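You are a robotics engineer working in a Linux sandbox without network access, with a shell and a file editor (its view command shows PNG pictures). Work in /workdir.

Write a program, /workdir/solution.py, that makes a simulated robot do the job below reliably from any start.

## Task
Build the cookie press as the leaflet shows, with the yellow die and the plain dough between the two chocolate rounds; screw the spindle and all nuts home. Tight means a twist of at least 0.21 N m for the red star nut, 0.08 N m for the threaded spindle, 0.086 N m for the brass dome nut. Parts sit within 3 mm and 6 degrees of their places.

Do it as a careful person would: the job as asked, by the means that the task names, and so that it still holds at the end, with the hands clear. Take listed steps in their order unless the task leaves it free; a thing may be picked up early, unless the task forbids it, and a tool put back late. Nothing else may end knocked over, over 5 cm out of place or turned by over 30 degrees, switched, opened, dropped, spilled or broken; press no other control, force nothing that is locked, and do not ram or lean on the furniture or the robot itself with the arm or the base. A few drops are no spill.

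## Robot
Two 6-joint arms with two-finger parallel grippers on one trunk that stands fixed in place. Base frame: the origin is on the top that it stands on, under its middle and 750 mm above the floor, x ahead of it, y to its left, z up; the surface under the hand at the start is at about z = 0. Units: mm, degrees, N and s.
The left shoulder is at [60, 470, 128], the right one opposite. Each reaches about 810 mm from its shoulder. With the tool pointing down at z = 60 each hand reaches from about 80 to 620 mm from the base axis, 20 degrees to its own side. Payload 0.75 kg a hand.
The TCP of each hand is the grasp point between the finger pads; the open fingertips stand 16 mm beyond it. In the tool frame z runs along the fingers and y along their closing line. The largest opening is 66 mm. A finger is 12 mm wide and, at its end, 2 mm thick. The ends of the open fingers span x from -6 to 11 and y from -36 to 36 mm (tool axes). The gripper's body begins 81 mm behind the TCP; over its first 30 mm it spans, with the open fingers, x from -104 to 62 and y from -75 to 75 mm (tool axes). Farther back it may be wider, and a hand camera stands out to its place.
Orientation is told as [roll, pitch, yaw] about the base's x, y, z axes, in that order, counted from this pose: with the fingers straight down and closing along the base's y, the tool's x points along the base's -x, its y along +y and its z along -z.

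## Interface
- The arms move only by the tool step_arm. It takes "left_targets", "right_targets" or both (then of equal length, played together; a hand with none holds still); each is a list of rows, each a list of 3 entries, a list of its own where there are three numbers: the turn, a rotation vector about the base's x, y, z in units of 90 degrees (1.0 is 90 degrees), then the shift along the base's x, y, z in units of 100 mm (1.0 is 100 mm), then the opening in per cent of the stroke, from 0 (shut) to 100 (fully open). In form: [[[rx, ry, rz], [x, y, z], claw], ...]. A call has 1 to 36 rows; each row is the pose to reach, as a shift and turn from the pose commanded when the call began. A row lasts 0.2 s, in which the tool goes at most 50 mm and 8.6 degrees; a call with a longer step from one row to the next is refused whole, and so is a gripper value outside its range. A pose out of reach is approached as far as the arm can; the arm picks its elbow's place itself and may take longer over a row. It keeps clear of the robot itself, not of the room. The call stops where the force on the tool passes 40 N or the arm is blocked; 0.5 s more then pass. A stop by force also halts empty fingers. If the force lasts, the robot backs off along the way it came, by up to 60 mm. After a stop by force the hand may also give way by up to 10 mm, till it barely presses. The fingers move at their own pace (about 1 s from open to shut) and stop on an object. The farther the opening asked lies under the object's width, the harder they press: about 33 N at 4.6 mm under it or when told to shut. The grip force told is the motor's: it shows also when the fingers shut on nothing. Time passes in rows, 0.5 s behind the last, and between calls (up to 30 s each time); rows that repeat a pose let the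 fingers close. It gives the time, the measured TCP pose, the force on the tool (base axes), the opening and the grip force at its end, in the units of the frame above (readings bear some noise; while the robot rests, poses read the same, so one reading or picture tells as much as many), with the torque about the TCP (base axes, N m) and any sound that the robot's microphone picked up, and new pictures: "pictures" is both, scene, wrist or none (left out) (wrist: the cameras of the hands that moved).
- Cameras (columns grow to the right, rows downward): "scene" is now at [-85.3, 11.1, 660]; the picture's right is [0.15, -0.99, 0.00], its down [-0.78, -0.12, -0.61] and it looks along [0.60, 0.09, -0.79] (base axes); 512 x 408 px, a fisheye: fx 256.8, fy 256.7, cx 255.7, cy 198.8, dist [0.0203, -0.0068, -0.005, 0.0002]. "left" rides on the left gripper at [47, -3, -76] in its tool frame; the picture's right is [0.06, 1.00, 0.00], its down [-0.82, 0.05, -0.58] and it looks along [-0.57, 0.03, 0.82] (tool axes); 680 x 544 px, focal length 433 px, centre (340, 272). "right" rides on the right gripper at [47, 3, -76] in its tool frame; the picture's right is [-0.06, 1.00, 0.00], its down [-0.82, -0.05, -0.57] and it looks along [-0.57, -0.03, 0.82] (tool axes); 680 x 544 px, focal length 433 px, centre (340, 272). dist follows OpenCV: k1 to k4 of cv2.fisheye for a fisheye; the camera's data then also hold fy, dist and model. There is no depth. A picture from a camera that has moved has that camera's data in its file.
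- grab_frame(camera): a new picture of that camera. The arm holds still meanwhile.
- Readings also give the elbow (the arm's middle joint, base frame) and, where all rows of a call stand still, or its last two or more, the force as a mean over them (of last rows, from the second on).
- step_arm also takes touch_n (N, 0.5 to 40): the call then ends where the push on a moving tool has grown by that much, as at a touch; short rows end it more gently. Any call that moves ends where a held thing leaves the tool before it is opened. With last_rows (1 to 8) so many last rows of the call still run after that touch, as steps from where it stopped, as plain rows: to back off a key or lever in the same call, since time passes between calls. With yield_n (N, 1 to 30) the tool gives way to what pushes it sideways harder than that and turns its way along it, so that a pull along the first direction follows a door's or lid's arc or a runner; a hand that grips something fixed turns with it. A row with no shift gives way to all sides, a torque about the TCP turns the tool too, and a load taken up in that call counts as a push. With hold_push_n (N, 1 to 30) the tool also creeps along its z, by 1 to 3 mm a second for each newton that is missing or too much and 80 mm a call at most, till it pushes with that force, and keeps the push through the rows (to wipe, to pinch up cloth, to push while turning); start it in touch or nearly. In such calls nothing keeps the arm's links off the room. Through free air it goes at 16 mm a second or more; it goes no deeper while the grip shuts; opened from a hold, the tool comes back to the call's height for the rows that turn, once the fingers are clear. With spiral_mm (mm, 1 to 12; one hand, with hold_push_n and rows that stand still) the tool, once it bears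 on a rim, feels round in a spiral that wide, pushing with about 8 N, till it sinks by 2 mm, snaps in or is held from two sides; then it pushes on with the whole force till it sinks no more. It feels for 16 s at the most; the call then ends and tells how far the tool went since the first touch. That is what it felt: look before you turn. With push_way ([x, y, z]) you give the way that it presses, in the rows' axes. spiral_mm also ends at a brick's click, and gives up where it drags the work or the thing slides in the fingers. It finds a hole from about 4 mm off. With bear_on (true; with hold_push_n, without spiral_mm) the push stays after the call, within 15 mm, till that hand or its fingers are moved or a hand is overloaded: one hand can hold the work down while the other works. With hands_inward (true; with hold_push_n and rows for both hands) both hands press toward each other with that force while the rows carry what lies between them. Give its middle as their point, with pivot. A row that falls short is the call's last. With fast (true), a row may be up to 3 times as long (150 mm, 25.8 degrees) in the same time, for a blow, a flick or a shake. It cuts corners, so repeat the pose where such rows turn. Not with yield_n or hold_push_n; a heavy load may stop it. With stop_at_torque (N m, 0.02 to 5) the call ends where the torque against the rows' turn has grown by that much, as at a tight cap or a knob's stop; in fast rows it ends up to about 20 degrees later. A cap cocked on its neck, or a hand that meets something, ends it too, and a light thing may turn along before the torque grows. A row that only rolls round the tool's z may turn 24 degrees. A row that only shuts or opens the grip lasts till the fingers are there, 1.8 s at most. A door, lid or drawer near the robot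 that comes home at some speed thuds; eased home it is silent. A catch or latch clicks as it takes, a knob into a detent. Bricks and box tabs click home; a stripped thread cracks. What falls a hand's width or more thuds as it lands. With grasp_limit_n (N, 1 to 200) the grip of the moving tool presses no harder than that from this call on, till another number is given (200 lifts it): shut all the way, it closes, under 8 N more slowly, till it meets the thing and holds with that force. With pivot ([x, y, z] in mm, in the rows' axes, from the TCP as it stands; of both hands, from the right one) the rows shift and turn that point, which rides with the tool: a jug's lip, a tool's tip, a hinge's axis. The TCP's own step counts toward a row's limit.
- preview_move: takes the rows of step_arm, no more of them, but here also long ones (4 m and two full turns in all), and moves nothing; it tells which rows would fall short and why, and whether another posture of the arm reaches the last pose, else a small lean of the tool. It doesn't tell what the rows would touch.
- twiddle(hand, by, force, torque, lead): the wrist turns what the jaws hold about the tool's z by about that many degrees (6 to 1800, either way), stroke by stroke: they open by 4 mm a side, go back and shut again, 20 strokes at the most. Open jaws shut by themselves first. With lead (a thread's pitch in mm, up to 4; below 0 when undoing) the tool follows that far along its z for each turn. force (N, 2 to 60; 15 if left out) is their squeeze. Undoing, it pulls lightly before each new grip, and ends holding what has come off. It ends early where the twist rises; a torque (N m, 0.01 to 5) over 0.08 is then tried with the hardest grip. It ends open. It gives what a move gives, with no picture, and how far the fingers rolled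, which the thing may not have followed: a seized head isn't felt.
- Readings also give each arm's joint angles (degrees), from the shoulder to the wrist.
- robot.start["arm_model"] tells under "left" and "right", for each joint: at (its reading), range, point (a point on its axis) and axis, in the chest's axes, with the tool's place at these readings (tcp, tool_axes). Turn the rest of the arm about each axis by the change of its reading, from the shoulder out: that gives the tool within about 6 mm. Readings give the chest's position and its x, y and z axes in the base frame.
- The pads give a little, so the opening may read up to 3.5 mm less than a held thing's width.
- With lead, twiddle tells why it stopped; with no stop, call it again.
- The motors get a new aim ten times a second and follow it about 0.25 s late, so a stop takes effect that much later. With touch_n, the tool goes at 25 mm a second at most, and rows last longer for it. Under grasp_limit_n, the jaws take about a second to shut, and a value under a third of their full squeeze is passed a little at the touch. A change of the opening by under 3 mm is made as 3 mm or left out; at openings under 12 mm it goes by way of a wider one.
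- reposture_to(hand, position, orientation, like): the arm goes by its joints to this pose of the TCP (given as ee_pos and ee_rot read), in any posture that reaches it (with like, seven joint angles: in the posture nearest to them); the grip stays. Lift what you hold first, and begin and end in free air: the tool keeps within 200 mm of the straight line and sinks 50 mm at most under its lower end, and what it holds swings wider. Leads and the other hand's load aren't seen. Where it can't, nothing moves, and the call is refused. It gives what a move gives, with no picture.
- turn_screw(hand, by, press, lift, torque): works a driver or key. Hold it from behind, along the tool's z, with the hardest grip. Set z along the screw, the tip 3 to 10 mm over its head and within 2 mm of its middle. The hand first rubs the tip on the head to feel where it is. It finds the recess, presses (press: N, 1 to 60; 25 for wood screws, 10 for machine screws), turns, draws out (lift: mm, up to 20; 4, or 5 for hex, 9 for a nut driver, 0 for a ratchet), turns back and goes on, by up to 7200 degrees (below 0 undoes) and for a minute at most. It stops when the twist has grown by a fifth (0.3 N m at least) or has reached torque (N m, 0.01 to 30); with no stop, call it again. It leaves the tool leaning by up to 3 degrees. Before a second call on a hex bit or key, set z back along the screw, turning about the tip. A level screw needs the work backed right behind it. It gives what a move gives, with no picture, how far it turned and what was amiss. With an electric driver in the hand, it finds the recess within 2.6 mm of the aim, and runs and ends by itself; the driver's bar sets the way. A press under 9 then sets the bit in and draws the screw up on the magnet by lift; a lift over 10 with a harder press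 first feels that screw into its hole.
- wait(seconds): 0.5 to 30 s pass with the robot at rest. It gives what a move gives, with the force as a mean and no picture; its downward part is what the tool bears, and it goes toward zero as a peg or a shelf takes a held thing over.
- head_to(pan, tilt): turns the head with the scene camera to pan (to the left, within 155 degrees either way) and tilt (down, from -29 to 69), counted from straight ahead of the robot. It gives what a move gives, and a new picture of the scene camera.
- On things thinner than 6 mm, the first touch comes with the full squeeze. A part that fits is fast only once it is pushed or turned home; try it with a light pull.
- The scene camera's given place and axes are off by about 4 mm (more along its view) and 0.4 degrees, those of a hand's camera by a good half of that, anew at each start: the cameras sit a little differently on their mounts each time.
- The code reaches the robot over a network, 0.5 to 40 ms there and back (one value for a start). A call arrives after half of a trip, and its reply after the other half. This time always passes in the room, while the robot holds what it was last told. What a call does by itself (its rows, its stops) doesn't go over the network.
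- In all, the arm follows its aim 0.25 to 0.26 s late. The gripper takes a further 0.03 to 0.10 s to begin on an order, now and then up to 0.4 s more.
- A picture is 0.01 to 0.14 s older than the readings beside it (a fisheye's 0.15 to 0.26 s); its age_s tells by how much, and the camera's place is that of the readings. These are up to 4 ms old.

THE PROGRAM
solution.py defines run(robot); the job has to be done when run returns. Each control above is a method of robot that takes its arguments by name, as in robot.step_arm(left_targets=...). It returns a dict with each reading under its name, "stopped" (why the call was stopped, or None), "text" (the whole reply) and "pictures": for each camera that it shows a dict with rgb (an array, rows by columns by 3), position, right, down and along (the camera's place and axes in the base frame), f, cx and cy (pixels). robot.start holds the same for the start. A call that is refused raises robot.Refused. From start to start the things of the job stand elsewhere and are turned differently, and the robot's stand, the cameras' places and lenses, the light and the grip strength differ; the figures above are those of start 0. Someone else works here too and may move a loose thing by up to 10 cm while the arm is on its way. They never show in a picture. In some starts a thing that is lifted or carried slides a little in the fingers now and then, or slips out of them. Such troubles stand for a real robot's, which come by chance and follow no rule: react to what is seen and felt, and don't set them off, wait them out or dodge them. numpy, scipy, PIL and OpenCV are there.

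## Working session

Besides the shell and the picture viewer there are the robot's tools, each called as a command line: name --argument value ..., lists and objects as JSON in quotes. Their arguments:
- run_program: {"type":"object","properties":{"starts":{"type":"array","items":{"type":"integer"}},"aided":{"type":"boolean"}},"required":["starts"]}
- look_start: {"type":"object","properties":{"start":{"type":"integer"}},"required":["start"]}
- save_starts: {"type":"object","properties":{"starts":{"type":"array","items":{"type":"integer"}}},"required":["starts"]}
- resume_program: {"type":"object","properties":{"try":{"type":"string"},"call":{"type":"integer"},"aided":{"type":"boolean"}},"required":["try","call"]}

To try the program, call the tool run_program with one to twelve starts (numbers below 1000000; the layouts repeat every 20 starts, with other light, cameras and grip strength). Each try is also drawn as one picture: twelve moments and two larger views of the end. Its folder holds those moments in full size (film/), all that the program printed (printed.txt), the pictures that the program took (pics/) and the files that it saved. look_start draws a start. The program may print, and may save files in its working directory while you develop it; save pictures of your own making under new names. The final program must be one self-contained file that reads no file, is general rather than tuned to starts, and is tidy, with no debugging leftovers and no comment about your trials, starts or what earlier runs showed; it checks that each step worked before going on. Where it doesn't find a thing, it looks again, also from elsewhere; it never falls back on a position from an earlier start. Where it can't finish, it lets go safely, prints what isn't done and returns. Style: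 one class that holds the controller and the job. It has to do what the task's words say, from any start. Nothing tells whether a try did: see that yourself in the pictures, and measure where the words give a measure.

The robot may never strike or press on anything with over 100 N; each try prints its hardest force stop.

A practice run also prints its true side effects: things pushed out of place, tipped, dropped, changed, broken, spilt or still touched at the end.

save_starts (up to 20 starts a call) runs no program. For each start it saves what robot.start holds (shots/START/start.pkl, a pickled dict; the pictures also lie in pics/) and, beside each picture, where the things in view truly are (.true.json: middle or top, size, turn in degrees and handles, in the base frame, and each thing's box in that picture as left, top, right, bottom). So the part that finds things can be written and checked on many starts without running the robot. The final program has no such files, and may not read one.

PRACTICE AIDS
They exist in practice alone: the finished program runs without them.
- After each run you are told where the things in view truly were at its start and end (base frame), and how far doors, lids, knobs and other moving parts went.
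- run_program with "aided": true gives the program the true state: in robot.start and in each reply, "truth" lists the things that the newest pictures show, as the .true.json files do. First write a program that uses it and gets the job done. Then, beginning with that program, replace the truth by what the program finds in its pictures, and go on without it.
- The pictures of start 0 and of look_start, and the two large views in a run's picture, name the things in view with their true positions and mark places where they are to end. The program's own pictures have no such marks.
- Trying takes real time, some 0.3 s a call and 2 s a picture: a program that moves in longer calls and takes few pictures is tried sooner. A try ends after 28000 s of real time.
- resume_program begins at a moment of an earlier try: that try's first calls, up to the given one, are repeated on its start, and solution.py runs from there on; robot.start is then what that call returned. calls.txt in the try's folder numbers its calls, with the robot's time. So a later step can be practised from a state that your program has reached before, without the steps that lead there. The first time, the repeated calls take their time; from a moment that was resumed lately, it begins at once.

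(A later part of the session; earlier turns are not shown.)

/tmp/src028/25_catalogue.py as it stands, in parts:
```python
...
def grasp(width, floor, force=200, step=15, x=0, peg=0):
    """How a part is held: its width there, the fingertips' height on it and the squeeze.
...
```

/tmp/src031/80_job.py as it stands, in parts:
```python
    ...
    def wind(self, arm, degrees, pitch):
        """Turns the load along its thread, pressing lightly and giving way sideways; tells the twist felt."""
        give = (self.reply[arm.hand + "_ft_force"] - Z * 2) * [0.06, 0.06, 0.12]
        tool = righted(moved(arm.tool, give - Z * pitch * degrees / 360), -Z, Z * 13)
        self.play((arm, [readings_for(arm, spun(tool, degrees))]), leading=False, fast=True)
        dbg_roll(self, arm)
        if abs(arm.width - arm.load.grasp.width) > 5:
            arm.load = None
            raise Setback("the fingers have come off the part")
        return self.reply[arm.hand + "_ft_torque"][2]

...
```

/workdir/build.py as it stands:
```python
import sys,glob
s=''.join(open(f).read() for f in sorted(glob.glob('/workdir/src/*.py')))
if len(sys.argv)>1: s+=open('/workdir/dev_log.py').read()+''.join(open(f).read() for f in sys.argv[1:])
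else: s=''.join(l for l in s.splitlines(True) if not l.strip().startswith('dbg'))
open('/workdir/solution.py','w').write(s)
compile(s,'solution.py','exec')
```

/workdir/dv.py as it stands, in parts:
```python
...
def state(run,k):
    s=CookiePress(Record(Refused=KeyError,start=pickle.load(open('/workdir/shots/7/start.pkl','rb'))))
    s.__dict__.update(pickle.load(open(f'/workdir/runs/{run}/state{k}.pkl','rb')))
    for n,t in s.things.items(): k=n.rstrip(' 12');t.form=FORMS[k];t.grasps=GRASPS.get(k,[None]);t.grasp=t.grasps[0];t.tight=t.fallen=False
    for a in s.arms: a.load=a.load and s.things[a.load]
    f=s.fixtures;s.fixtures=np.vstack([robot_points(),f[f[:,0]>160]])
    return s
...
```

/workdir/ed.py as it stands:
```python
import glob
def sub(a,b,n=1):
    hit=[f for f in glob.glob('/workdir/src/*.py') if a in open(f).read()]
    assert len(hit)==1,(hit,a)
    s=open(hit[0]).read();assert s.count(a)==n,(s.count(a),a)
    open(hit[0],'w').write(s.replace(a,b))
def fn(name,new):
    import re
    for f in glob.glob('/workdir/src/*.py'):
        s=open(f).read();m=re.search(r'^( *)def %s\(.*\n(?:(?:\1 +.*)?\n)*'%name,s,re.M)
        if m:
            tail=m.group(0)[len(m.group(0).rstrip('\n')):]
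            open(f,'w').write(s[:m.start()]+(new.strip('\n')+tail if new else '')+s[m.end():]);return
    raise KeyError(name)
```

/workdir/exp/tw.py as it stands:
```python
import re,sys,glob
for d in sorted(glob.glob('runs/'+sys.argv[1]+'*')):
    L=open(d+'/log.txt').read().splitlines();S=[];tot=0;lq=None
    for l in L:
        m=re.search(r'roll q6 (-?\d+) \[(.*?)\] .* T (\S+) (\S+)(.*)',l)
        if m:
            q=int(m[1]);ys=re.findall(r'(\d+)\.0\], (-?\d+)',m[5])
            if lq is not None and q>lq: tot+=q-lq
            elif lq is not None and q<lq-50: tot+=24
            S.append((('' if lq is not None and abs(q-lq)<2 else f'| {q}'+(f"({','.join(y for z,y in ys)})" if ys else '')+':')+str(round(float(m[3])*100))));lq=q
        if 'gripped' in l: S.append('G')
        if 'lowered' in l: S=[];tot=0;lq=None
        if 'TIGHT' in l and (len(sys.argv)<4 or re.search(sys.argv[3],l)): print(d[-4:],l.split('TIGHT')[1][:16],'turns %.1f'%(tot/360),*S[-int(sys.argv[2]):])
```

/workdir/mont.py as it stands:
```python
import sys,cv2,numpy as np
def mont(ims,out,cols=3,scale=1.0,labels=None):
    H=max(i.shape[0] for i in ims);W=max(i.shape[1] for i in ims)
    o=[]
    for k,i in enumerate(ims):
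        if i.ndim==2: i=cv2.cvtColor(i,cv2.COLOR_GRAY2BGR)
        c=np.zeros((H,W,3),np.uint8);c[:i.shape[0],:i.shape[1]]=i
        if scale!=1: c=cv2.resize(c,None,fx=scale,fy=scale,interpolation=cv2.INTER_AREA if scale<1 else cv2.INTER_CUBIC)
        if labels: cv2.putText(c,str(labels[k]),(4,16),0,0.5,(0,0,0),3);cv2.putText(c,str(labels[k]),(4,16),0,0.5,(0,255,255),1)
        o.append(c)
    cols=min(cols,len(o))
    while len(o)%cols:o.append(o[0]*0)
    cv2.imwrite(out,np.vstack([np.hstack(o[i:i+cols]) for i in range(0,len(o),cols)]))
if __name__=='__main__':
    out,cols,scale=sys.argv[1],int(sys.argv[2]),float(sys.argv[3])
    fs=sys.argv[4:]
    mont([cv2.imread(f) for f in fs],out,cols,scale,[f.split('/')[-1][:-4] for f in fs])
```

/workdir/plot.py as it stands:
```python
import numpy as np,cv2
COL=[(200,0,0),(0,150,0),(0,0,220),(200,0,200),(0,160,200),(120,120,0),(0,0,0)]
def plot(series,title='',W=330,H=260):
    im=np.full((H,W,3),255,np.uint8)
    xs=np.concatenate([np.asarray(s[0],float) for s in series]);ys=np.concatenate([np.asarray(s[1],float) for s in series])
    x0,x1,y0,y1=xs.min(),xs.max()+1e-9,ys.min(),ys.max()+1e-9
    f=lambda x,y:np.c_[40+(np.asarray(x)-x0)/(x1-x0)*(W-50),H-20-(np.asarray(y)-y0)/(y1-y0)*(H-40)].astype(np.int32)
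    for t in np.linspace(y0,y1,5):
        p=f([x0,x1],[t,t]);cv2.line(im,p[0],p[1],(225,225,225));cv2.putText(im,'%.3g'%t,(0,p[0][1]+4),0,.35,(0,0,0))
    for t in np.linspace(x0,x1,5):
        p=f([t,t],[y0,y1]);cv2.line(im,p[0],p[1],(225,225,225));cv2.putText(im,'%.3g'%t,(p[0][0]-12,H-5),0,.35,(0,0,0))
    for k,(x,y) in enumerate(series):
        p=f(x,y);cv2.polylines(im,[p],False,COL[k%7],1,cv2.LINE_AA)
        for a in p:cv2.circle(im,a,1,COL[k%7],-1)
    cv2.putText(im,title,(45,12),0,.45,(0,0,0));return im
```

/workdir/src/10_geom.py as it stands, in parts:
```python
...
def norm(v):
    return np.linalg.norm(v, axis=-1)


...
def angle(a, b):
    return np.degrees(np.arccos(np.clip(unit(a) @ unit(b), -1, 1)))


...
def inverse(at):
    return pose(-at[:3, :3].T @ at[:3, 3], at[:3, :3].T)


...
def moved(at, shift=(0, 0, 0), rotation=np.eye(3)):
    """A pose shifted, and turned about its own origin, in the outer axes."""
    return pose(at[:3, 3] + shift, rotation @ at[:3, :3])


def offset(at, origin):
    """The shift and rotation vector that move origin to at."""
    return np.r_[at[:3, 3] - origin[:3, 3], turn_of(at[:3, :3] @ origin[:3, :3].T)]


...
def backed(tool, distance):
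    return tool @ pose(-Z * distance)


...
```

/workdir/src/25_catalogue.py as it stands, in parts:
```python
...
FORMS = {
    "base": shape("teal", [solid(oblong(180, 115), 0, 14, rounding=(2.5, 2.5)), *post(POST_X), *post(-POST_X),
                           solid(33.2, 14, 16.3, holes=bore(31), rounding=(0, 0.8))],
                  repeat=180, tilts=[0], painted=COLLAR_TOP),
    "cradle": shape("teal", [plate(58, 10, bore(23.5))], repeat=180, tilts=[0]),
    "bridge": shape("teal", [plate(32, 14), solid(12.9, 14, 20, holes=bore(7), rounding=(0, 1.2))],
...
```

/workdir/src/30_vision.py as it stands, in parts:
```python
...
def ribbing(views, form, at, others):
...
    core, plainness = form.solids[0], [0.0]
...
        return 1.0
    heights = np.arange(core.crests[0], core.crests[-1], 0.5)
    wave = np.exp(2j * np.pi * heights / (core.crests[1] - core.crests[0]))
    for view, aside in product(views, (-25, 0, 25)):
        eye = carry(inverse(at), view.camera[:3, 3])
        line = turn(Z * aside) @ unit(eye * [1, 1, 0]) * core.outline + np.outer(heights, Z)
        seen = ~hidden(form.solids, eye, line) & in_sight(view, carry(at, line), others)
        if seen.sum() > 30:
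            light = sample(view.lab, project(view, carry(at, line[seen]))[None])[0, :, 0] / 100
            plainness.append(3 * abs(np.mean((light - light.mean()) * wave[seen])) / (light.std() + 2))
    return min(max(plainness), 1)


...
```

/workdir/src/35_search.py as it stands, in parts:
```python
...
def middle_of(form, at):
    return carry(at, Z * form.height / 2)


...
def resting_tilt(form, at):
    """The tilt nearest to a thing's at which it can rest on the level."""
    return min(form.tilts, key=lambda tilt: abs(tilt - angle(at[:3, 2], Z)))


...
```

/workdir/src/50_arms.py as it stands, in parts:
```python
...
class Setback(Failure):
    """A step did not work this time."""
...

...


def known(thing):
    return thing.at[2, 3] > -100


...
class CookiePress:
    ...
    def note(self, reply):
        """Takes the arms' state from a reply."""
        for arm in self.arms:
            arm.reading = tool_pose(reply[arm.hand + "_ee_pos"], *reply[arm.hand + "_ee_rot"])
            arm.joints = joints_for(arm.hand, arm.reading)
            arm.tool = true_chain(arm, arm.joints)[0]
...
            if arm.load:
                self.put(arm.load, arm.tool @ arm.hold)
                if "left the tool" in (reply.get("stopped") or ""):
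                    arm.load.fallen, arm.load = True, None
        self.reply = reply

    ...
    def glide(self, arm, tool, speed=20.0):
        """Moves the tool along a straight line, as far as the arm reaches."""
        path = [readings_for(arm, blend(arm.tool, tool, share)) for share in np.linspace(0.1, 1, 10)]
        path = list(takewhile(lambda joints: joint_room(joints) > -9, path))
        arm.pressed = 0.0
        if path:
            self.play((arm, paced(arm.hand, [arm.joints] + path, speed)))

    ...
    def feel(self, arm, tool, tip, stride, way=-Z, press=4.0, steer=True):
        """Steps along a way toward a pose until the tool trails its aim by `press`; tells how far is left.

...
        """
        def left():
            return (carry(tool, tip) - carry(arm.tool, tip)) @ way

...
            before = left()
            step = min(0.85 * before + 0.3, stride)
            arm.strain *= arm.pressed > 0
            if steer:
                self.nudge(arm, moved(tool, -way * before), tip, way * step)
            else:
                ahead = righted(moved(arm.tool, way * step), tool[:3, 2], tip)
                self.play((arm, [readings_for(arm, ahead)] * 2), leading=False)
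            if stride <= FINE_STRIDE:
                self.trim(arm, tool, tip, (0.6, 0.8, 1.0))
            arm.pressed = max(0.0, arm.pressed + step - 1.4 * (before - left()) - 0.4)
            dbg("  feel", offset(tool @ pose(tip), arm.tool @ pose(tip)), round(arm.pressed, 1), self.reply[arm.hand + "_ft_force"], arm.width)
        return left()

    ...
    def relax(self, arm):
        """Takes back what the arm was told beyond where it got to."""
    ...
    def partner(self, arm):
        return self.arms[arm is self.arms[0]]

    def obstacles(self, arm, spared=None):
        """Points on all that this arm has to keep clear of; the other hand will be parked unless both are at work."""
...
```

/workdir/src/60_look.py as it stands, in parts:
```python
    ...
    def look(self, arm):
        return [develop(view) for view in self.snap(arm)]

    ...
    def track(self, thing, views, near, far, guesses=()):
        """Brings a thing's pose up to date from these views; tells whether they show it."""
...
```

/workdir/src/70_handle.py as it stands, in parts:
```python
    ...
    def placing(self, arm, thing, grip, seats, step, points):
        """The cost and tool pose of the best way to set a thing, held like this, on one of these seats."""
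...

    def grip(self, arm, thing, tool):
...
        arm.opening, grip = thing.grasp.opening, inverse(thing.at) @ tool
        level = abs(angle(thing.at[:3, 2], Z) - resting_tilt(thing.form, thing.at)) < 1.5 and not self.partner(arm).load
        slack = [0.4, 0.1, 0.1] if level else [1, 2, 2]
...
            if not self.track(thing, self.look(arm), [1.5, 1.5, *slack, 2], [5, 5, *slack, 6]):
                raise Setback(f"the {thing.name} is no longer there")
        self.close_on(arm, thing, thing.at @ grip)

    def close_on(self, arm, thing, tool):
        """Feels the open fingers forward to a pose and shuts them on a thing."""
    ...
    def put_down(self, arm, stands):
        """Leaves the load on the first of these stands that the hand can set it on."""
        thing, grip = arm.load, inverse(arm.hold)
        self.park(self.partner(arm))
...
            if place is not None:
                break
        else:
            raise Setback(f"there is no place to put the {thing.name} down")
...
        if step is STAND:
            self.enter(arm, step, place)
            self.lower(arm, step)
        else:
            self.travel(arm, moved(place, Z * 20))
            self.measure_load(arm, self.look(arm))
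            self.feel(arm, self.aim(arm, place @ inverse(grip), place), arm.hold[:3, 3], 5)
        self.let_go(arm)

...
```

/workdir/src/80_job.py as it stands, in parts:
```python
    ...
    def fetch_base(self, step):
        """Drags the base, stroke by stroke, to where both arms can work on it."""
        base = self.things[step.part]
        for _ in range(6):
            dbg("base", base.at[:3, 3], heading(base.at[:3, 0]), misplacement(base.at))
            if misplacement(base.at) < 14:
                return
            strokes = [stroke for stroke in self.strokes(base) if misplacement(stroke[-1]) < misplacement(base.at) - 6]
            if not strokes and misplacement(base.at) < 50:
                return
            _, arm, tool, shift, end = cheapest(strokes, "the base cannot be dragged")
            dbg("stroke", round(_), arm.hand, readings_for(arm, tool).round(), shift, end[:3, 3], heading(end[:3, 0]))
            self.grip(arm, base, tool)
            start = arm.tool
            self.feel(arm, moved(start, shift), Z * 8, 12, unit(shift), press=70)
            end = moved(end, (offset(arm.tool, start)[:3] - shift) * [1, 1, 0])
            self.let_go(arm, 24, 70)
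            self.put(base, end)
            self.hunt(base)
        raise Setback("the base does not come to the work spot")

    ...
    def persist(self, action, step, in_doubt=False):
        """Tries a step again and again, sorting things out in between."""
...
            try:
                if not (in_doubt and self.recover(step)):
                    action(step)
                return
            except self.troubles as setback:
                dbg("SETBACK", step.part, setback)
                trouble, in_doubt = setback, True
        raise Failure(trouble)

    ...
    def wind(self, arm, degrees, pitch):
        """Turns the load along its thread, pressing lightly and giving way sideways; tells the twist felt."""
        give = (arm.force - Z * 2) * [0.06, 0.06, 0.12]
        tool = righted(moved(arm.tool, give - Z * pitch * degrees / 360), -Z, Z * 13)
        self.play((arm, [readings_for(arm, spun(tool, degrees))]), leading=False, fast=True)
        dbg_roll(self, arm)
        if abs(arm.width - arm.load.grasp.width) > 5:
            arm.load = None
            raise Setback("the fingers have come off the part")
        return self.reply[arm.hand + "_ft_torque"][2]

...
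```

```bash
cd /workdir && diff -r src /tmp/src031 && echo same; cat > /tmp/e1.py <<'E'
from ed import *
sub('''    """How plainly (0 to 1) the pictures show the stripes of a form's thread, if it has one."""
    core, plainness = form.solids[0], [0.0]
    if not len(core.crests):
''','''    """How plainly (0 to 1) the pictures show the stripes of a form's thread, if it has one that lies bare."""
    core, plainness = form.solids[0], [0.0]
    sheathed = any(other is FORMS["holder"] and norm(offset(at, place)[:3]) < 6 for other, place in others)
    if sheathed or not len(core.crests):
''')
sub('''        for seats, step in stands:
            place = self.placing(arm, thing, grip, seats, step, self.obstacles(arm))[1]
            if place is not None:
                break
        else:
            raise Setback(f"there is no place to put the {thing.name} down")
''','''        for rise, (seats, step) in product((0, 6), stands):  # the fingertips may reach below the load
            place = self.placing(arm, thing, grip, [moved(seat, Z * rise) for seat in seats], step, self.obstacles(arm))[1]
            if place is not None:
                break
        else:
            raise Setback(f"there is no place to put the {thing.name} down")
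        place = moved(place, -Z * rise)
''')
fn('grip','''
    def grip(self, arm, thing, tool):
        """Goes to a thing, keeping an eye on it, and shuts the fingers on it."""
        arm.opening, grip = thing.grasp.opening, inverse(thing.at) @ tool
        level = abs(angle(thing.at[:3, 2], Z) - resting_tilt(thing.form, thing.at)) < 1.5 and not self.partner(arm).load
        slack = [0.4, 0.1, 0.1] if level else [1, 2, 2]
        for go, back in ((self.travel, 45), (self.glide, 24)):
            go(arm, backed(thing.at @ grip, back))
            if not self.track(thing, self.look(arm), [1.5, 1.5, *slack, 2], [5, 5, *slack, 6]):
                raise Setback(f"the {thing.name} is no longer there")
        self.close_on(arm, thing, thing.at @ grip)
''')
sub('''        if self.feel(arm, tool, tip, 8, tool[:3, 2]) > 2:
            raise''','''        if self.feel(arm, tool, tip, 8, tool[:3, 2], press=9) > 2 or self.bears(arm):
            self.relax(arm)
            self.glide(arm, backed(arm.tool, 35), 12)
            raise''')
sub('''        while arm.pressed < press and left() > 1 and norm(np.array(self.reply[arm.hand + "_ft_force"])) < 30:
''','''        while arm.pressed < press and left() > 1 and norm(arm.force) < 30 and not (arm.opening and self.bears(arm)):
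''')
sub('''        Without steering, the tool is free to follow sideways whatever guides it.
''','''        Open fingers stop at a touch.  Without steering, the tool is free to follow sideways whatever guides it.
''')
sub('''        if self.reply[arm.hand + "_ft_force"][2] > 11:
''','''        if self.bears(arm):
''')
sub('''            arm.width = reply[arm.hand + "_gripper_width"]
''','''            arm.width, arm.force = reply[arm.hand + "_gripper_width"], np.array(reply[arm.hand + "_ft_force"])
''')
sub('''(self.reply[arm.hand + "_ft_force"] - Z * 2)''','''(arm.force - Z * 2)''')
sub('''def known(thing):''','''def bears(arm):
    """Whether a hand has come down on something."""
    return arm.force[2] > 11


def known(thing):''')
sub('''        for _ in range(6):
            try:
                if not (in_doubt''','''        for _ in range(8):
            try:
                if not (in_doubt''')
E
./py /tmp/e1.py && sed -i 's/self\.bears(arm)/bears(arm)/' src/*.py && grep -n "bears" src/*.py && python mk.py 16; cat exp/resurvey.py; cat mk.py
```

```text
same
src/50_arms.py:41:def bears(arm):
src/50_arms.py:217:        while arm.pressed < press and left() > 1 and norm(arm.force) < 30 and not (arm.opening and bears(arm)):
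src/50_arms.py:297:        if bears(arm):
src/70_handle.py:107:        if self.feel(arm, tool, tip, 8, tool[:3, 2], press=9) > 2 or bears(arm):
src/70_handle.py:133:        """The loose thing that bears a step's seat."""
# replays the survey of runs with the present code; writes runs/RUN/stateR.pkl
import dv
from dv import *
def work(run):
    log=load(run);it=iter(log[1:39]);out=[]
    dv.dbg=lambda *a: out.append(a) if a[0]=='search' and (a[1] in ('spindle','dome nut') or a[2]<.8*FORM(a[1]).clarity or a[4]>3) else None
    s=CookiePress(Record(Refused=KeyError,start=full(log[0][2]),step_arm=lambda **k:full(next(it)[2])))
    try: s.survey()
    except StopIteration: out.append('HUNT')
    d={a:b for a,b in s.__dict__.items() if a not in('robot','reply','troubles')}
    d['things']={n:Record(**dict(t.__dict__,form=None,grasp=None)) for n,t in s.things.items()}
    pickle.dump(d,open(f'runs/{run}/stateR.pkl','wb'))
    return run,round(time.process_time()),out
from multiprocessing import Pool
for r in Pool(2).imap(work,sys.argv[1:]): print(*r)
# python mk.py LAST [run_dir:STATE[:LAST][:snippet.py] ...]  dev build: fresh starts run steps -1..LAST; resumed ones pick the saved state that matches the arms
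import sys,os,zlib,base64,re
s='def steps(s,a,b):\n    for k in range(a,b+1):\n        dbg_state(s,k)\n        s.fetch_base() if k<0 else s.fit_part(LEAFLET[k])\n    dbg_state(s,b+1)\n'
if 'def persist' in open('src/80_job.py').read(): s=s.replace('s.fetch_base() if k<0 else s.fit_part(LEAFLET[k])','s.persist(s.fetch_base,FOOTING) if k<0 else s.persist(s.fit_part,LEAFLET[k])')
s+='def main(robot):\n    s=CookiePress(robot)\n'
for a in sys.argv[2:]:
    d,k,*rest=a.split(':');d='runs/'+d
    line=re.findall(r'\[(\d+) (\d+)s\] STATE %s call'%k,open(d+'/log.txt').read())[-1];print(d,k,'call',line[0],'(add the resumed calls)' ,'t',line[1])
    s+='    if abs(robot.start["time_s"]-%s)<9:\n'%line[1]
    s+='        restore(s,%r)\n'%base64.b85encode(zlib.compress(open(f'{d}/state{k}.pkl','rb').read())).decode()
    if len(rest)>1: s+=''.join('        '+l for l in open(rest[1]))
    else: s+=f'        steps(s,{k},{rest[0] if rest else 16})\n'
    s+='        return\n'
s+=f'    assert robot.start["time_s"]<1,robot.start["time_s"]\n    '+('s.build()\n    if not s.things["piston"].parent and s.things["cradle"].parent: steps(s,9,16)\n' if sys.argv[1]=='16' else f's.survey()\n    steps(s,-1,{sys.argv[1]})\n')
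open('/tmp/main.py','w').write(s);os.system('python build.py /tmp/main.py')
```

```bash
cd /workdir && time timeout 560 ./py exp/resurvey.py 032_start60 032_start63 032_start68 032_start94 030_start41 030_start42 030_start44 030_start46 030_start57 029_start18 2>&1 | sed 's/array//g' | cut -c1-420
```

```text
real	9m20.021s
user	0m0.315s
sys	0m0.049s
```

```bash
cd /workdir; nproc; ps aux --sort=-%cpu | head -5 | cut -c1-160; ls -la --time-style=full-iso runs/03[02]*/stateR.pkl runs/029_start18/stateR.pkl 2>/dev/null; cat py; free -m
```

```text
2
USER       PID %CPU %MEM    VSZ   RSS TTY      STAT START   TIME COMMAND
root         1  0.3  0.3  67364 14600 ?        S<Ll  2026   5:42 /process_api --firecracker-init --addr 0.0.0.0:2024 --max-ws-buffer-size 32768 --block-local-co
root      3992  0.3  0.0      0     0 ?        I     2026   4:36 [kdamond.0]
root        51  0.0  0.0      0     0 ?        S     2026   0:29 [kswapd0]
-rw-r--r-- 1 agent agent 173982 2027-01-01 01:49:02.841641873 +0000 runs/029_start18/stateR.pkl
-rw-r--r-- 1 agent agent 167369 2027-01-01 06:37:38.254922313 +0000 runs/030_start41/stateR.pkl
-rw-r--r-- 1 agent agent 167417 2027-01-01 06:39:19.605090206 +0000 runs/030_start42/stateR.pkl
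-rw-r--r-- 1 agent agent 152249 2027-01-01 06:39:33.082180144 +0000 runs/030_start44/stateR.pkl
-rw-r--r-- 1 agent agent 164801 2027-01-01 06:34:22.741144801 +0000 runs/032_start60/stateR.pkl
-rw-r--r-- 1 agent agent 179825 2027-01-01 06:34:10.997077189 +0000 runs/032_start63/stateR.pkl
-rw-r--r-- 1 agent agent 166937 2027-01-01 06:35:50.069081368 +0000 runs/032_start68/stateR.pkl
-rw-r--r-- 1 agent agent 163361 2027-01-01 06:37:14.349590155 +0000 runs/032_start94/stateR.pkl
#!/bin/bash
OMP_NUM_THREADS=1 OPENBLAS_NUM_THREADS=1 PYTHONPATH=$PYTHONPATH:/workdir OPENBLAS_NUM_THREADS=1 exec python "$@"
               total        used        free      shared  buff/cache   available
Mem:            3984         310        3719          13         157        3674
Swap:              0           0           0
```

```bash
cd /workdir && cat > /tmp/q.py <<'E'
from dv import *
for run in '032_start60 032_start63 032_start68 032_start94 030_start41 030_start42 030_start44'.split():
    a=state(run,'R').things;b=state(run,0).things
    print(run,middle_of(FORMS['spindle'],a['spindle'].at),angle(a['spindle'].at[:3,2],Z).round(),middle_of(FORMS['spindle'],b['spindle'].at),angle(b['spindle'].at[:3,2],Z).round(),a['holder'].at[:3,3])
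E
timeout 200 ./py /tmp/q.py; timeout 250 ./py exp/dry.py 030_start57 3 's.persist(s.fit_part,LEAFLET[3])' 2>&1 | grep -Ev "feel|settle|trim|option|travel|review" | tail -12
```

```text
032_start60 [398.28 505.76  12.2 ] 81.0 [398.28 505.76  12.2 ] 81.0 [478.85 330.02  10.28]
032_start63 [376.08 354.08  23.31] 80.0 [376.08 354.08  23.31] 80.0 [419.79 338.26  10.31]
032_start68 [452.88 380.81  11.54] 81.0 [452.88 380.81  11.54] 81.0 [478.64 182.16  10.25]
032_start94 [408.79 400.47  14.61] 94.0 [408.79 400.47  14.61] 94.0 [422.78 230.85  10.11]
[3 6s] within cup [-281.8    57.38  -41.27] 0.4
[12 15s] gripped cup 56 0.0
[26 38s] entered cup 5.6 [ 0.06  0.23  4.37 -0.55  0.13  0.04]
[28 40s] lowered cup [ 0.33 -0.35  0.27 -0.67  0.06  0.  ]
[34 53s] within cup [0. 0. 0.] 0.0Traceback (most recent call last):
  File "/tmp/q.py", line 3, in <module>
    a=state(run,'R').things;b=state(run,0).things
                              ~~~~~^^^^^^^
  File "/workdir/dv.py", line 72, in state
    s.__dict__.update(pickle.load(open(f'/workdir/runs/{run}/state{k}.pkl','rb')))
                                  ~~~~^^^^^^^^^^^^^^^^^^^^^^^^^^^^^^^^^^^^^^^^^^
FileNotFoundError: [Errno 2] No such file or directory: '/workdir/runs/030_start41/state0.pkl'
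```

```bash
cd /workdir && python build.py && python lint.py; wc solution.py; cp solution.py /tmp/final033.py; python mk.py 16 && cp -r src /tmp/src033 && python -c "import ast;ast.parse(open('solution.py').read())"; df -h /workdir | tail -1
```

```text
never used __init__
  2111  13151 107704 solution.py
/dev/vda        252G   13G   69G  16% /
```

run_program --starts '[62,64,47,83,49,55,66,48]' --aided true

```text
start 62: the program ran to its end; ended at 2190 s after 1686 calls; force stops 0; side effects: none; picture: runs/033_start62/film.png
truly, at the start (base frame, mm): cookie press base middle [337.0, 51.0, 101.0], turned -12.0 degrees; drip dish middle [317.0, -117.0, 18.0], turned -90.0 degrees; cradle plate middle [292.0, 382.0, 15.0], turned 84.0 degrees; brass die cup middle [394.0, -91.0, 25.0], turned 92.0 degrees; yellow flower die middle [307.0, -260.0, 15.0], turned -168.0 degrees; clear press barrel middle [473.0, -117.0, 50.0], turned -90.0 degrees; chocolate dough round middle [395.0, -189.0, 21.0], turned -90.0 degrees; plain dough round middle [411.0, -279.0, 21.0], turned -113.0 degrees; chocolate dough round middle [395.0, -333.0, 21.0], turned -90.0 degrees; white piston middle [523.0, -210.0, 19.0], turned -64.0 degrees; spacer tube middle [480.0, 400.0, 65.0], turned -90.0 degrees; spacer tube middle [480.0, 345.0, 65.0], turned -90.0 degrees; press bridge middle [389.0, 393.0, 20.0], turned 79.0 degrees; black hand grip middle [462.0, 194.0, 16.0], turned 151.0 degrees; red star nut middle [310.0, 213.0, 19.0], turned -90.0 degrees; red star nut middle [470.0, 443.0, 11.0], turned 85.0 degrees
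truly, at the end (base frame, mm): cookie press base middle [162.0, 57.0, 101.0], turned -14.0 degrees; cradle plate middle [161.0, 57.0, 57.0], turned 166.0 degrees; brass die cup middle [161.0, 57.0, 67.0], turned -167.0 degrees; yellow flower die middle [162.0, 56.0, 69.0], turned -79.0 degrees; clear press barrel middle [162.0, 56.0, 114.0], turned -58.0 degrees; chocolate dough round middle [163.0, 57.0, 85.0], turned -45.0 degrees; plain dough round middle [162.0, 57.0, 107.0], turned -65.0 degrees; chocolate dough round middle [160.0, 56.0, 129.0], turned -42.0 degrees; white piston middle [162.0, 56.0, 153.0], turned 20.0 degrees; spacer tube middle [224.0, 41.0, 117.0], turned -146.0 degrees; spacer tube middle [100.0, 72.0, 117.0], turned -151.0 degrees; press bridge middle [162.0, 56.0, 182.0], turned 166.0 degrees; black hand grip middle [163.0, 56.0, 238.0], turned 107.0 degrees; red star nut middle [100.0, 72.0, 194.0], turned -172.0 degrees; red star nut middle [224.0, 41.0, 194.0], turned -81.0 degrees; threaded spindle middle [162.0, 56.0, 211.0], turned 128.0 degrees
The cookie press is built.

start 64: the program ran to its end; ended at 2218 s after 1716 calls; force stops 0; side effects: none; picture: runs/033_start64/film.png
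truly, at the start (base frame, mm): cookie press base middle [293.0, 198.0, 101.0], turned -179.0 degrees; drip dish middle [267.0, -17.0, 18.0], turned -90.0 degrees; cradle plate middle [265.0, 442.0, 15.0], turned -90.0 degrees; brass die cup middle [345.0, -17.0, 25.0], turned -90.0 degrees; yellow flower die middle [267.0, -161.0, 15.0], turned -90.0 degrees; clear press barrel middle [423.0, -17.0, 50.0], turned -90.0 degrees; chocolate dough round middle [345.0, -89.0, 21.0], turned -90.0 degrees; plain dough round middle [345.0, -161.0, 21.0], turned -90.0 degrees; chocolate dough round middle [345.0, -233.0, 21.0], turned -90.0 degrees; white piston middle [422.0, -204.0, 23.0], turned -179.0 degrees; spacer tube middle [430.0, 500.0, 65.0], turned -90.0 degrees; spacer tube middle [430.0, 445.0, 65.0], turned -90.0 degrees; press bridge middle [343.0, 442.0, 20.0], turned -90.0 degrees; black hand grip middle [420.0, 317.0, 16.0], turned -90.0 degrees; red star nut middle [351.0, 569.0, 9.0], turned -177.0 degrees; red star nut middle [438.0, 542.0, 11.0], turned -149.0 degrees
truly, at the end (base frame, mm): cookie press base middle [162.0, 59.0, 101.0], turned -155.0 degrees; cradle plate middle [163.0, 59.0, 57.0], turned -156.0 degrees; brass die cup middle [162.0, 60.0, 67.0], turned -176.0 degrees; yellow flower die middle [162.0, 61.0, 69.0], turned -153.0 degrees; clear press barrel middle [162.0, 59.0, 114.0], turned -96.0 degrees; plain dough round middle [162.0, 61.0, 107.0], turned -51.0 degrees; chocolate dough round middle [160.0, 58.0, 129.0], turned -52.0 degrees; white piston middle [162.0, 58.0, 153.0], turned -139.0 degrees; spacer tube middle [104.0, 32.0, 117.0], turned -176.0 degrees; press bridge middle [163.0, 59.0, 182.0], turned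 -155.0 degrees; black hand grip middle [163.0, 59.0, 238.0], turned -121.0 degrees; red star nut middle [220.0, 86.0, 194.0], turned 100.0 degrees; red star nut middle [104.0, 32.0, 194.0], turned 18.0 degrees; threaded spindle middle [163.0, 59.0, 211.0], turned 127.0 degrees; brass dome nut middle [163.0, 59.0, 255.0], turned -177.0 degrees; green tea towel middle [288.0, -409.0, 21.0], its own corners [[374.0, -512.0, 7.0], [255.0, -427.0, 1.0], [186.0, -326.0, 35.0], [401.0, -447.0, 18.0]], 19% lying open
The cookie press is built.

start 47: the program ran to its end; ended at 2043 s after 1595 calls; force stops 0; side effects: none; picture: runs/033_start47/film.png
truly, at the start (base frame, mm): cookie press base middle [266.0, 104.0, 101.0], turned 117.0 degrees; drip dish middle [250.0, -73.0, 18.0], turned -87.0 degrees; cradle plate middle [265.0, 392.0, 15.0], turned -90.0 degrees; brass die cup middle [328.0, -69.0, 25.0], turned -87.0 degrees; yellow flower die middle [257.0, -217.0, 15.0], turned -87.0 degrees; clear press barrel middle [410.0, -36.0, 50.0], turned 133.0 degrees; chocolate dough round middle [331.0, -141.0, 21.0], turned -87.0 degrees; plain dough round middle [335.0, -213.0, 21.0], turned -87.0 degrees; chocolate dough round middle [338.0, -285.0, 21.0], turned -87.0 degrees; white piston middle [425.0, -139.0, 23.0], turned 15.0 degrees; spacer tube middle [430.0, 450.0, 65.0], turned -90.0 degrees; spacer tube middle [430.0, 395.0, 65.0], turned -90.0 degrees; press bridge middle [343.0, 392.0, 20.0], turned -90.0 degrees; black hand grip middle [420.0, 267.0, 16.0], turned -90.0 degrees; red star nut middle [260.0, 263.0, 19.0], turned -90.0 degrees; red star nut middle [322.0, 263.0, 19.0], turned -90.0 degrees
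truly, at the end (base frame, mm): cookie press base middle [165.0, 51.0, 101.0], turned 172.0 degrees; cradle plate middle [165.0, 51.0, 57.0], turned -8.0 degrees; brass die cup middle [165.0, 50.0, 67.0], turned -115.0 degrees; clear press barrel middle [165.0, 51.0, 114.0], turned 170.0 degrees; spacer tube middle [102.0, 60.0, 117.0], turned -167.0 degrees; spacer tube middle [229.0, 41.0, 117.0], turned -138.0 degrees; press bridge middle [165.0, 51.0, 182.0], turned -9.0 degrees; black hand grip middle [166.0, 50.0, 238.0], turned -118.0 degrees; red star nut middle [228.0, 42.0, 194.0], turned -144.0 degrees; red star nut middle [102.0, 60.0, 194.0], turned -166.0 degrees; threaded spindle middle [165.0, 51.0, 211.0], turned -146.0 degrees; brass dome nut middle [165.0, 51.0, 255.0], turned -32.0 degrees; green tea towel middle [288.0, -459.0, 21.0], its own corners [[374.0, -562.0, 7.0], [255.0, -477.0, 1.0], [186.0, -376.0, 35.0], [401.0, -497.0, 18.0]], 19% lying open; blue bar die middle [260.0, -289.0, 15.0], turned -87.0 degrees; press parts board middle [344.0, 355.0, 17.0], turned -90.0 degrees; green pastry board middle [333.0, -177.0, 5.0], turned -87.0 degrees
The cookie press is built.

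start 83: the program ran to its end; ended at 2180 s after 1675 calls; force stops 0; side effects: none; picture: runs/033_start83/film.png
truly, at the start (base frame, mm): cookie press base middle [395.0, 88.0, 101.0], turned 94.0 degrees; drip dish middle [267.0, -67.0, 18.0], turned -90.0 degrees; cradle plate middle [245.0, 389.0, 15.0], turned -85.0 degrees; brass die cup middle [345.0, -67.0, 25.0], turned -90.0 degrees; yellow flower die middle [267.0, -211.0, 15.0], turned -90.0 degrees; clear press barrel middle [421.0, -119.0, 50.0], turned 112.0 degrees; chocolate dough round middle [345.0, -139.0, 21.0], turned -90.0 degrees; plain dough round middle [362.0, -226.0, 21.0], turned 25.0 degrees; chocolate dough round middle [345.0, -283.0, 21.0], turned -90.0 degrees; white piston middle [454.0, -207.0, 23.0], turned -69.0 degrees; spacer tube middle [405.0, 460.0, 65.0], turned -85.0 degrees; spacer tube middle [409.0, 405.0, 65.0], turned -85.0 degrees; press bridge middle [323.0, 395.0, 20.0], turned -85.0 degrees; black hand grip middle [410.0, 277.0, 16.0], turned -85.0 degrees; red star nut middle [250.0, 260.0, 19.0], turned -85.0 degrees; red star nut middle [312.0, 265.0, 19.0], turned -85.0 degrees
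truly, at the end (base frame, mm): cookie press base middle [145.0, 60.0, 101.0], turned 132.0 degrees; drip dish middle [145.0, 60.0, 22.0], turned -43.0 degrees; cradle plate middle [145.0, 60.0, 57.0], turned -48.0 degrees; brass die cup middle [145.0, 59.0, 67.0], turned -48.0 degrees; yellow flower die middle [144.0, 60.0, 69.0], turned -1.0 degrees; clear press barrel middle [144.0, 59.0, 114.0], turned 169.0 degrees; chocolate dough round middle [144.0, 59.0, 85.0], turned -40.0 degrees; plain dough round middle [143.0, 59.0, 107.0], turned 48.0 degrees; chocolate dough round middle [145.0, 60.0, 129.0], turned -58.0 degrees; white piston middle [145.0, 59.0, 153.0], turned -24.0 degrees; spacer tube middle [188.0, 12.0, 117.0], turned -154.0 degrees; spacer tube middle [102.0, 108.0, 117.0], turned -145.0 degrees; press bridge middle [145.0, 60.0, 182.0], turned -48.0 degrees; black hand grip middle [145.0, 60.0, 238.0], turned -120.0 degrees; red star nut middle [188.0, 12.0, 194.0], turned -158.0 degrees; red star nut middle [102.0, 107.0, 194.0], turned -150.0 degrees
The cookie press is built.

start 49: the program ran to its end; ended at 2110 s after 1632 calls; force stops 0; side effects: none; picture: runs/033_start49/film.png
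truly, at the start (base frame, mm): cookie press base middle [355.0, 6.0, 101.0], turned 9.0 degrees; drip dish middle [314.0, -144.0, 18.0], turned -120.0 degrees; cradle plate middle [315.0, 292.0, 15.0], turned -90.0 degrees; brass die cup middle [395.0, -167.0, 25.0], turned -90.0 degrees; yellow flower die middle [317.0, -311.0, 15.0], turned -90.0 degrees; clear press barrel middle [478.0, -196.0, 50.0], turned 166.0 degrees; chocolate dough round middle [378.0, -241.0, 21.0], turned -117.0 degrees; plain dough round middle [395.0, -311.0, 21.0], turned -90.0 degrees; chocolate dough round middle [395.0, -383.0, 21.0], turned -90.0 degrees; white piston middle [518.0, -322.0, 20.0], turned -143.0 degrees; spacer tube middle [480.0, 350.0, 65.0], turned -90.0 degrees; spacer tube middle [480.0, 295.0, 65.0], turned -90.0 degrees; press bridge middle [393.0, 292.0, 20.0], turned -90.0 degrees; black hand grip middle [470.0, 167.0, 16.0], turned -90.0 degrees; red star nut middle [310.0, 163.0, 19.0], turned -90.0 degrees; red star nut middle [383.0, 175.0, 19.0], turned -34.0 degrees
truly, at the end (base frame, mm): cookie press base middle [168.0, 69.0, 101.0], turned -20.0 degrees; cradle plate middle [167.0, 69.0, 57.0], turned -20.0 degrees; brass die cup middle [167.0, 70.0, 67.0], turned 10.0 degrees; yellow flower die middle [167.0, 69.0, 69.0], turned 7.0 degrees; clear press barrel middle [168.0, 69.0, 114.0], turned -156.0 degrees; white piston middle [168.0, 69.0, 153.0], turned -84.0 degrees; spacer tube middle [228.0, 47.0, 117.0], turned -138.0 degrees; spacer tube middle [108.0, 91.0, 117.0], turned -149.0 degrees; press bridge middle [167.0, 70.0, 182.0], turned -20.0 degrees; black hand grip middle [168.0, 69.0, 238.0], turned -120.0 degrees; red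 star nut middle [108.0, 91.0, 194.0], turned 175.0 degrees; red star nut middle [228.0, 47.0, 194.0], turned -126.0 degrees; threaded spindle middle [167.0, 70.0, 211.0], turned 168.0 degrees; brass dome nut middle [167.0, 70.0, 255.0], turned -55.0 degrees; blue bar die middle [317.0, -383.0, 15.0], turned -90.0 degrees; green tea towel middle [338.0, -559.0, 21.0], its own corners [[424.0, -662.0, 7.0], [305.0, -577.0, 1.0], [236.0, -476.0, 35.0], [451.0, -597.0, 18.0]], 19% lying open
The cookie press is built.

start 55: the program ran to its end; ended at 2228 s after 1692 calls; force stops 0; side effects: none; picture: runs/033_start55/film.png
truly, at the start (base frame, mm): cookie press base middle [303.0, 105.0, 101.0], turned 163.0 degrees; drip dish middle [295.0, -60.0, 18.0], turned 42.0 degrees; cradle plate middle [293.0, 464.0, 15.0], turned -106.0 degrees; brass die cup middle [395.0, -67.0, 25.0], turned -90.0 degrees; yellow flower die middle [317.0, -211.0, 15.0], turned -90.0 degrees; clear press barrel middle [474.0, -94.0, 50.0], turned 179.0 degrees; chocolate dough round middle [395.0, -139.0, 21.0], turned -90.0 degrees; plain dough round middle [395.0, -211.0, 21.0], turned -90.0 degrees; chocolate dough round middle [395.0, -283.0, 21.0], turned -90.0 degrees; white piston middle [503.0, -200.0, 23.0], turned 49.0 degrees; spacer tube middle [480.0, 450.0, 65.0], turned -90.0 degrees; spacer tube middle [480.0, 395.0, 65.0], turned -90.0 degrees; press bridge middle [393.0, 392.0, 20.0], turned -90.0 degrees; black hand grip middle [472.0, 249.0, 16.0], turned -113.0 degrees; red star nut middle [324.0, 253.0, 19.0], turned -59.0 degrees; red star nut middle [400.0, 252.0, 19.0], turned -123.0 degrees
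truly, at the end (base frame, mm): cookie press base middle [167.0, 56.0, 101.0], turned -154.0 degrees; cradle plate middle [166.0, 56.0, 57.0], turned 26.0 degrees; brass die cup middle [166.0, 57.0, 67.0], turned -64.0 degrees; clear press barrel middle [166.0, 56.0, 114.0], turned -180.0 degrees; spacer tube middle [109.0, 28.0, 117.0], turned -174.0 degrees; spacer tube middle [224.0, 85.0, 117.0], turned -134.0 degrees; press bridge middle [166.0, 56.0, 182.0], turned -154.0 degrees; black hand grip middle [166.0, 56.0, 238.0], turned -156.0 degrees; red star nut middle [224.0, 85.0, 194.0], turned -138.0 degrees; red star nut middle [109.0, 28.0, 194.0], turned -142.0 degrees; threaded spindle middle [166.0, 56.0, 211.0], turned 39.0 degrees; brass dome nut middle [166.0, 56.0, 255.0], turned -80.0 degrees; green tea towel middle [339.0, -459.0, 21.0], its own corners [[424.0, -562.0, 7.0], [305.0, -477.0, 1.0], [237.0, -376.0, 35.0], [451.0, -497.0, 18.0]], 19% lying open; blue bar die middle [317.0, -283.0, 15.0], turned -90.0 degrees; press parts board middle [395.0, 355.0, 17.0], turned -90.0 degrees; red star die middle [317.0, -139.0, 15.0], turned -90.0 degrees
The cookie press is built.

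start 66: the program ran to its end; ended at 2072 s after 1658 calls; force stops 0; side effects: none; picture: runs/033_start66/film.png
truly, at the start (base frame, mm): cookie press base middle [347.0, 13.0, 101.0], turned 15.0 degrees; drip dish middle [267.0, -167.0, 18.0], turned -90.0 degrees; cradle plate middle [265.0, 292.0, 15.0], turned -90.0 degrees; brass die cup middle [345.0, -167.0, 25.0], turned -90.0 degrees; yellow flower die middle [267.0, -311.0, 15.0], turned -90.0 degrees; clear press barrel middle [426.0, -143.0, 50.0], turned -154.0 degrees; chocolate dough round middle [345.0, -239.0, 21.0], turned -90.0 degrees; plain dough round middle [345.0, -311.0, 21.0], turned -90.0 degrees; chocolate dough round middle [365.0, -367.0, 21.0], turned 65.0 degrees; white piston middle [443.0, -255.0, 23.0], turned 177.0 degrees; spacer tube middle [430.0, 350.0, 65.0], turned -90.0 degrees; spacer tube middle [430.0, 295.0, 65.0], turned -90.0 degrees; press bridge middle [343.0, 292.0, 20.0], turned -90.0 degrees; black hand grip middle [414.0, 186.0, 16.0], turned -59.0 degrees; red star nut middle [259.0, 142.0, 19.0], turned -116.0 degrees; red star nut middle [280.0, 404.0, 9.0], turned 120.0 degrees
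truly, at the end (base frame, mm): cookie press base middle [170.0, 66.0, 101.0], turned -13.0 degrees; cradle plate middle [171.0, 67.0, 57.0], turned -13.0 degrees; brass die cup middle [171.0, 67.0, 67.0], turned 3.0 degrees; yellow flower die middle [171.0, 67.0, 69.0], turned 18.0 degrees; clear press barrel middle [170.0, 67.0, 114.0], turned -117.0 degrees; plain dough round middle [170.0, 69.0, 107.0], turned -48.0 degrees; chocolate dough round middle [169.0, 66.0, 129.0], turned 108.0 degrees; white piston middle [170.0, 66.0, 153.0], turned -139.0 degrees; spacer tube middle [108.0, 81.0, 117.0], turned -150.0 degrees; press bridge middle [170.0, 67.0, 182.0], turned -13.0 degrees; black hand grip middle [170.0, 67.0, 238.0], turned -57.0 degrees; red star nut middle [108.0, 81.0, 194.0], turned -167.0 degrees; red star nut middle [233.0, 52.0, 194.0], turned 89.0 degrees; threaded spindle middle [170.0, 67.0, 211.0], turned 129.0 degrees; brass dome nut middle [170.0, 67.0, 255.0], turned -77.0 degrees; blue bar die middle [267.0, -383.0, 15.0], turned -90.0 degrees
The cookie press is built.

start 48: the program ran to its end; ended at 2099 s after 1625 calls; force stops 0; side effects: none; picture: runs/033_start48/film.png
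truly, at the start (base frame, mm): cookie press base middle [357.0, -47.0, 101.0], turned -179.0 degrees; drip dish middle [304.0, -215.0, 18.0], turned -88.0 degrees; cradle plate middle [315.0, 242.0, 15.0], turned -90.0 degrees; brass die cup middle [382.0, -212.0, 25.0], turned -88.0 degrees; yellow flower die middle [309.0, -359.0, 15.0], turned -88.0 degrees; clear press barrel middle [460.0, -209.0, 50.0], turned -88.0 degrees; chocolate dough round middle [385.0, -284.0, 21.0], turned -88.0 degrees; plain dough round middle [387.0, -356.0, 21.0], turned -88.0 degrees; chocolate dough round middle [390.0, -428.0, 21.0], turned -88.0 degrees; white piston middle [446.0, -283.0, 23.0], turned 31.0 degrees; spacer tube middle [480.0, 300.0, 65.0], turned -90.0 degrees; spacer tube middle [480.0, 245.0, 65.0], turned -90.0 degrees; press bridge middle [393.0, 242.0, 20.0], turned -90.0 degrees; black hand grip middle [452.0, 111.0, 16.0], turned -11.0 degrees; red star nut middle [310.0, 113.0, 19.0], turned -90.0 degrees; red star nut middle [375.0, 96.0, 19.0], turned -22.0 degrees
truly, at the end (base frame, mm): cookie press base middle [169.0, 69.0, 101.0], turned 149.0 degrees; drip dish middle [170.0, 70.0, 22.0], turned -25.0 degrees; cradle plate middle [169.0, 69.0, 57.0], turned -31.0 degrees; brass die cup middle [170.0, 69.0, 67.0], turned 0.0 degrees; clear press barrel middle [170.0, 69.0, 114.0], turned -56.0 degrees; chocolate dough round middle [170.0, 71.0, 85.0], turned -43.0 degrees; chocolate dough round middle [168.0, 70.0, 129.0], turned -5.0 degrees; white piston middle [169.0, 68.0, 153.0], turned 78.0 degrees; spacer tube middle [114.0, 101.0, 117.0], turned -148.0 degrees; spacer tube middle [225.0, 36.0, 117.0], turned -137.0 degrees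; press bridge middle [169.0, 70.0, 182.0], turned -31.0 degrees; black hand grip middle [169.0, 70.0, 238.0], turned -41.0 degrees; red star nut middle [114.0, 102.0, 194.0], turned -157.0 degrees; red star nut middle [224.0, 37.0, 194.0], turned -85.0 degrees; threaded spindle middle [169.0, 70.0, 211.0], turned 77.0 degrees; brass dome nut middle [169.0, 70.0, 255.0], turned 29.0 degrees
The cookie press is built.
```

```bash
cd /workdir; cp /tmp/final033.py solution.py; grep -H -E "SETBACK|ODD|WEDGED|Error" runs/033_*/log.txt | cut -c6-190; python exp/tw.py 033 4 | cut -c1-160; cat exp/cen.py
```

```text
033_start47/log.txt:[839 1196s] SETBACK star nut 2 the star nut 2 is no longer there
033_start48/log.txt:[118 240s] SETBACK dish no free way for the arm
033_start55/log.txt:[671 1064s] SETBACK star nut 1 the star nut 1 is no longer there
033_start62/log.txt:[260 459s] ODD ['stopped in row 1 (right hand): the held thing left the tool; the commanded pose is now the measured one']
033_start62/log.txt:[260 459s] SETBACK cup stopped in row 1 (right hand): the held thing left the tool; the commanded pose is now the measured one
033_start64/log.txt:[348 582s] SETBACK chocolate dough 1 the chocolate dough 1 is no longer there
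033_start83/log.txt:[222 398s] SETBACK yellow die the yellow die is no longer there
rt47  star nut 1 2.16 turns 6.1 | 31(-116):8 | 55(-140):14 | 79(-163):47 | 83(-167):58
rt47  star nut 2 0.42 turns 6.1 | 7(-76):9 | 31(-100):11 | 55(-124):19 | 76(-144):52
rt47  spindle 1.46826 turns 4.2 G | -139:27 | -136:24 | -132:57
rt47  dome nut 1.3117 turns 6.2 | -88:6 | -75:6 | -62:8 | -49:46
rt48  star nut 1 -0.3 turns 6.1 | 9(-91):10 | 33(-115):15 | 56(-138):21 | 75(-157):54
rt48  star nut 2 0.87 turns 6.0 | 8(-18):10 | 31(-42):12 | 55(-65):21 | 74(-85):51
rt48  spindle -0.5826 turns 4.2 | -143:21 | -137:23 | -133:26 | -130:53
rt48  dome nut -0.383 turns 6.2 G | -153:7 | -140:9 | -128:35
rt49  star nut 1 0.06 turns 6.1 | 56(-141):14 | 80(-165):21 | 100(176):49 | 104(174):55
rt49  star nut 2 1.50 turns 6.1 | 56(-65):11 | 80(-89):12 | 104(-113):32 | 117(-126):59
rt49  spindle 0.13499 turns 4.2 | -144:21 | -137:27 | -133:28 | -131:42
rt49  dome nut 0.5400 turns 6.3 | -153:29 | -149:21 | -142:26 | -139:35
rt55  star nut 1 1.05 turns 6.0 | 6(-73):10 | 29(-97):8 | 53(-121):25 | 71(-138):51
rt55  star nut 2 0.56 turns 6.1 | 6(-91):16 | 30(-114):19 | 51(-136):44 | 58(-142):62
rt55  spindle 1.08485 turns 4.2 G | -144:26 | -140:24 | -135:77
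rt55  dome nut 1.5166 turns 6.2 | 167:13 G | -151:19 | -143:45
rt62  star nut 1 -0.0 turns 6.1 | 29(-112):14 | 54(-136):18 | 75(-158):28 | 90(-173):67
rt62  star nut 2 -0.1 turns 6.1 | 7(-15):10 | 31(-39):13 | 55(-62):23 | 73(-81):53
rt62  spindle 0.65302 turns 4.2 | 166:18 G | -141:21 | -135:49
rt62  dome nut -0.208 turns 6.2 | -75:12 | -63:12 | -51:10 | -38:34
rt64  star nut 1 1.52 turns 6.0 | 8(163):11 | 32(139):14 | 56(115):28 | 71(100):55
rt64  star nut 2 0.02 turns 6.1 | 32(63):11 | 55(39):22 | 75(20):49 | 77(17):52
rt64  spindle -0.0452 turns 4.2 G | -143:27 | -140:26 | -137:38
rt64  dome nut -2.013 turns 6.2 | 167:7 G | -151:25 | -147:31
rt66  star nut 1 0.64 turns 6.1 | 32(-117):7 | 56(-140):24 | 74(-158):35 | 84(-168):57
rt66  star nut 2 2.52 turns 6.1 | 32(139):8 | 56(115):18 | 77(95):41 | 83(89):54
rt66  spindle 0.50230 turns 4.2 | -145:24 | -141:24 | -138:21 | -134:63
rt66  dome nut 0.4124 turns 6.2 | 166:3 G | -153:7 | -140:32
rt83  star nut 1 1.32 turns 6.0 | 33(-114):10 | 57(-137):41 | 64(-145):44 | 70(-151):54
rt83  star nut 2 1.29 turns 6.1 | 31(-104):13 | 55(-128):11 | 79(-151):41 | 86(-159):52
rt83  spindle -0.3560 turns 4.2 G | -140:22 | -134:25 | -131:60
rt83  dome nut 2.1231 turns 6.2 | 161:9 G | -142:22 | -136:31
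from dv import *
R={'cup':[],'barrel':[]}
for run in sorted(glob.glob('runs/%s_*'%sys.argv[1])):
    run=run[5:];log=load(run);F=fits(run)
    for n,key in(('cup','cup'),('barrel','barrel')):
        G=[f for f in F if f[1]==n and len(f[6])==2 and f[3][2,3]>45 and log[f[6][0][0]][2][f[6][0][1]+'_gripper_width']>50]
        if not G: continue
        f=G[-1];V=fviews(log,f);O=lambda x:[(FORM(k),a) for k,a in f[5].items() if k!=x]
        b=fit(V,FORMS['base'],f[5]['base'],f[5]['base'],[1.5,1.5,1,.5,.5,1],O('base'))
        p=moved(b@pose(Z*(52 if n=='cup' else 74)),0*Z);p[:2,3]=f[3][:2,3]
        a=fit(V,FORM(n),p,p,[1.5,1.5,.3,.1,.1,1],O(n))
        T=log[f[0]][2].get('truth') or []
        T={k:np.array(x['centre'][:2]) for c in (f[0]-2,f[0]) for x in log[c][2].get('truth') or [] for k in ('base',key) if k in x['name']}
        d=b[:2,:2]@(inverse(b)@a)[:2,3]
        if len(T)==2: R[n].append(np.r_[d,T[key]-T['base']])
        else: print(run,n,d)
for n,v in R.items():
    if v: v=np.array(v);print(n,*[x.round(1) for x in v]);print('  seen rms',v[:,:2].std(0),v[:,:2].mean(0),'true',v[:,2:].std(0),v[:,2:].mean(0),'resid',(v[:,:2]-v[:,2:]).mean(0),(v[:,:2]-v[:,2:]).std(0),'(rounding .41)')
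```

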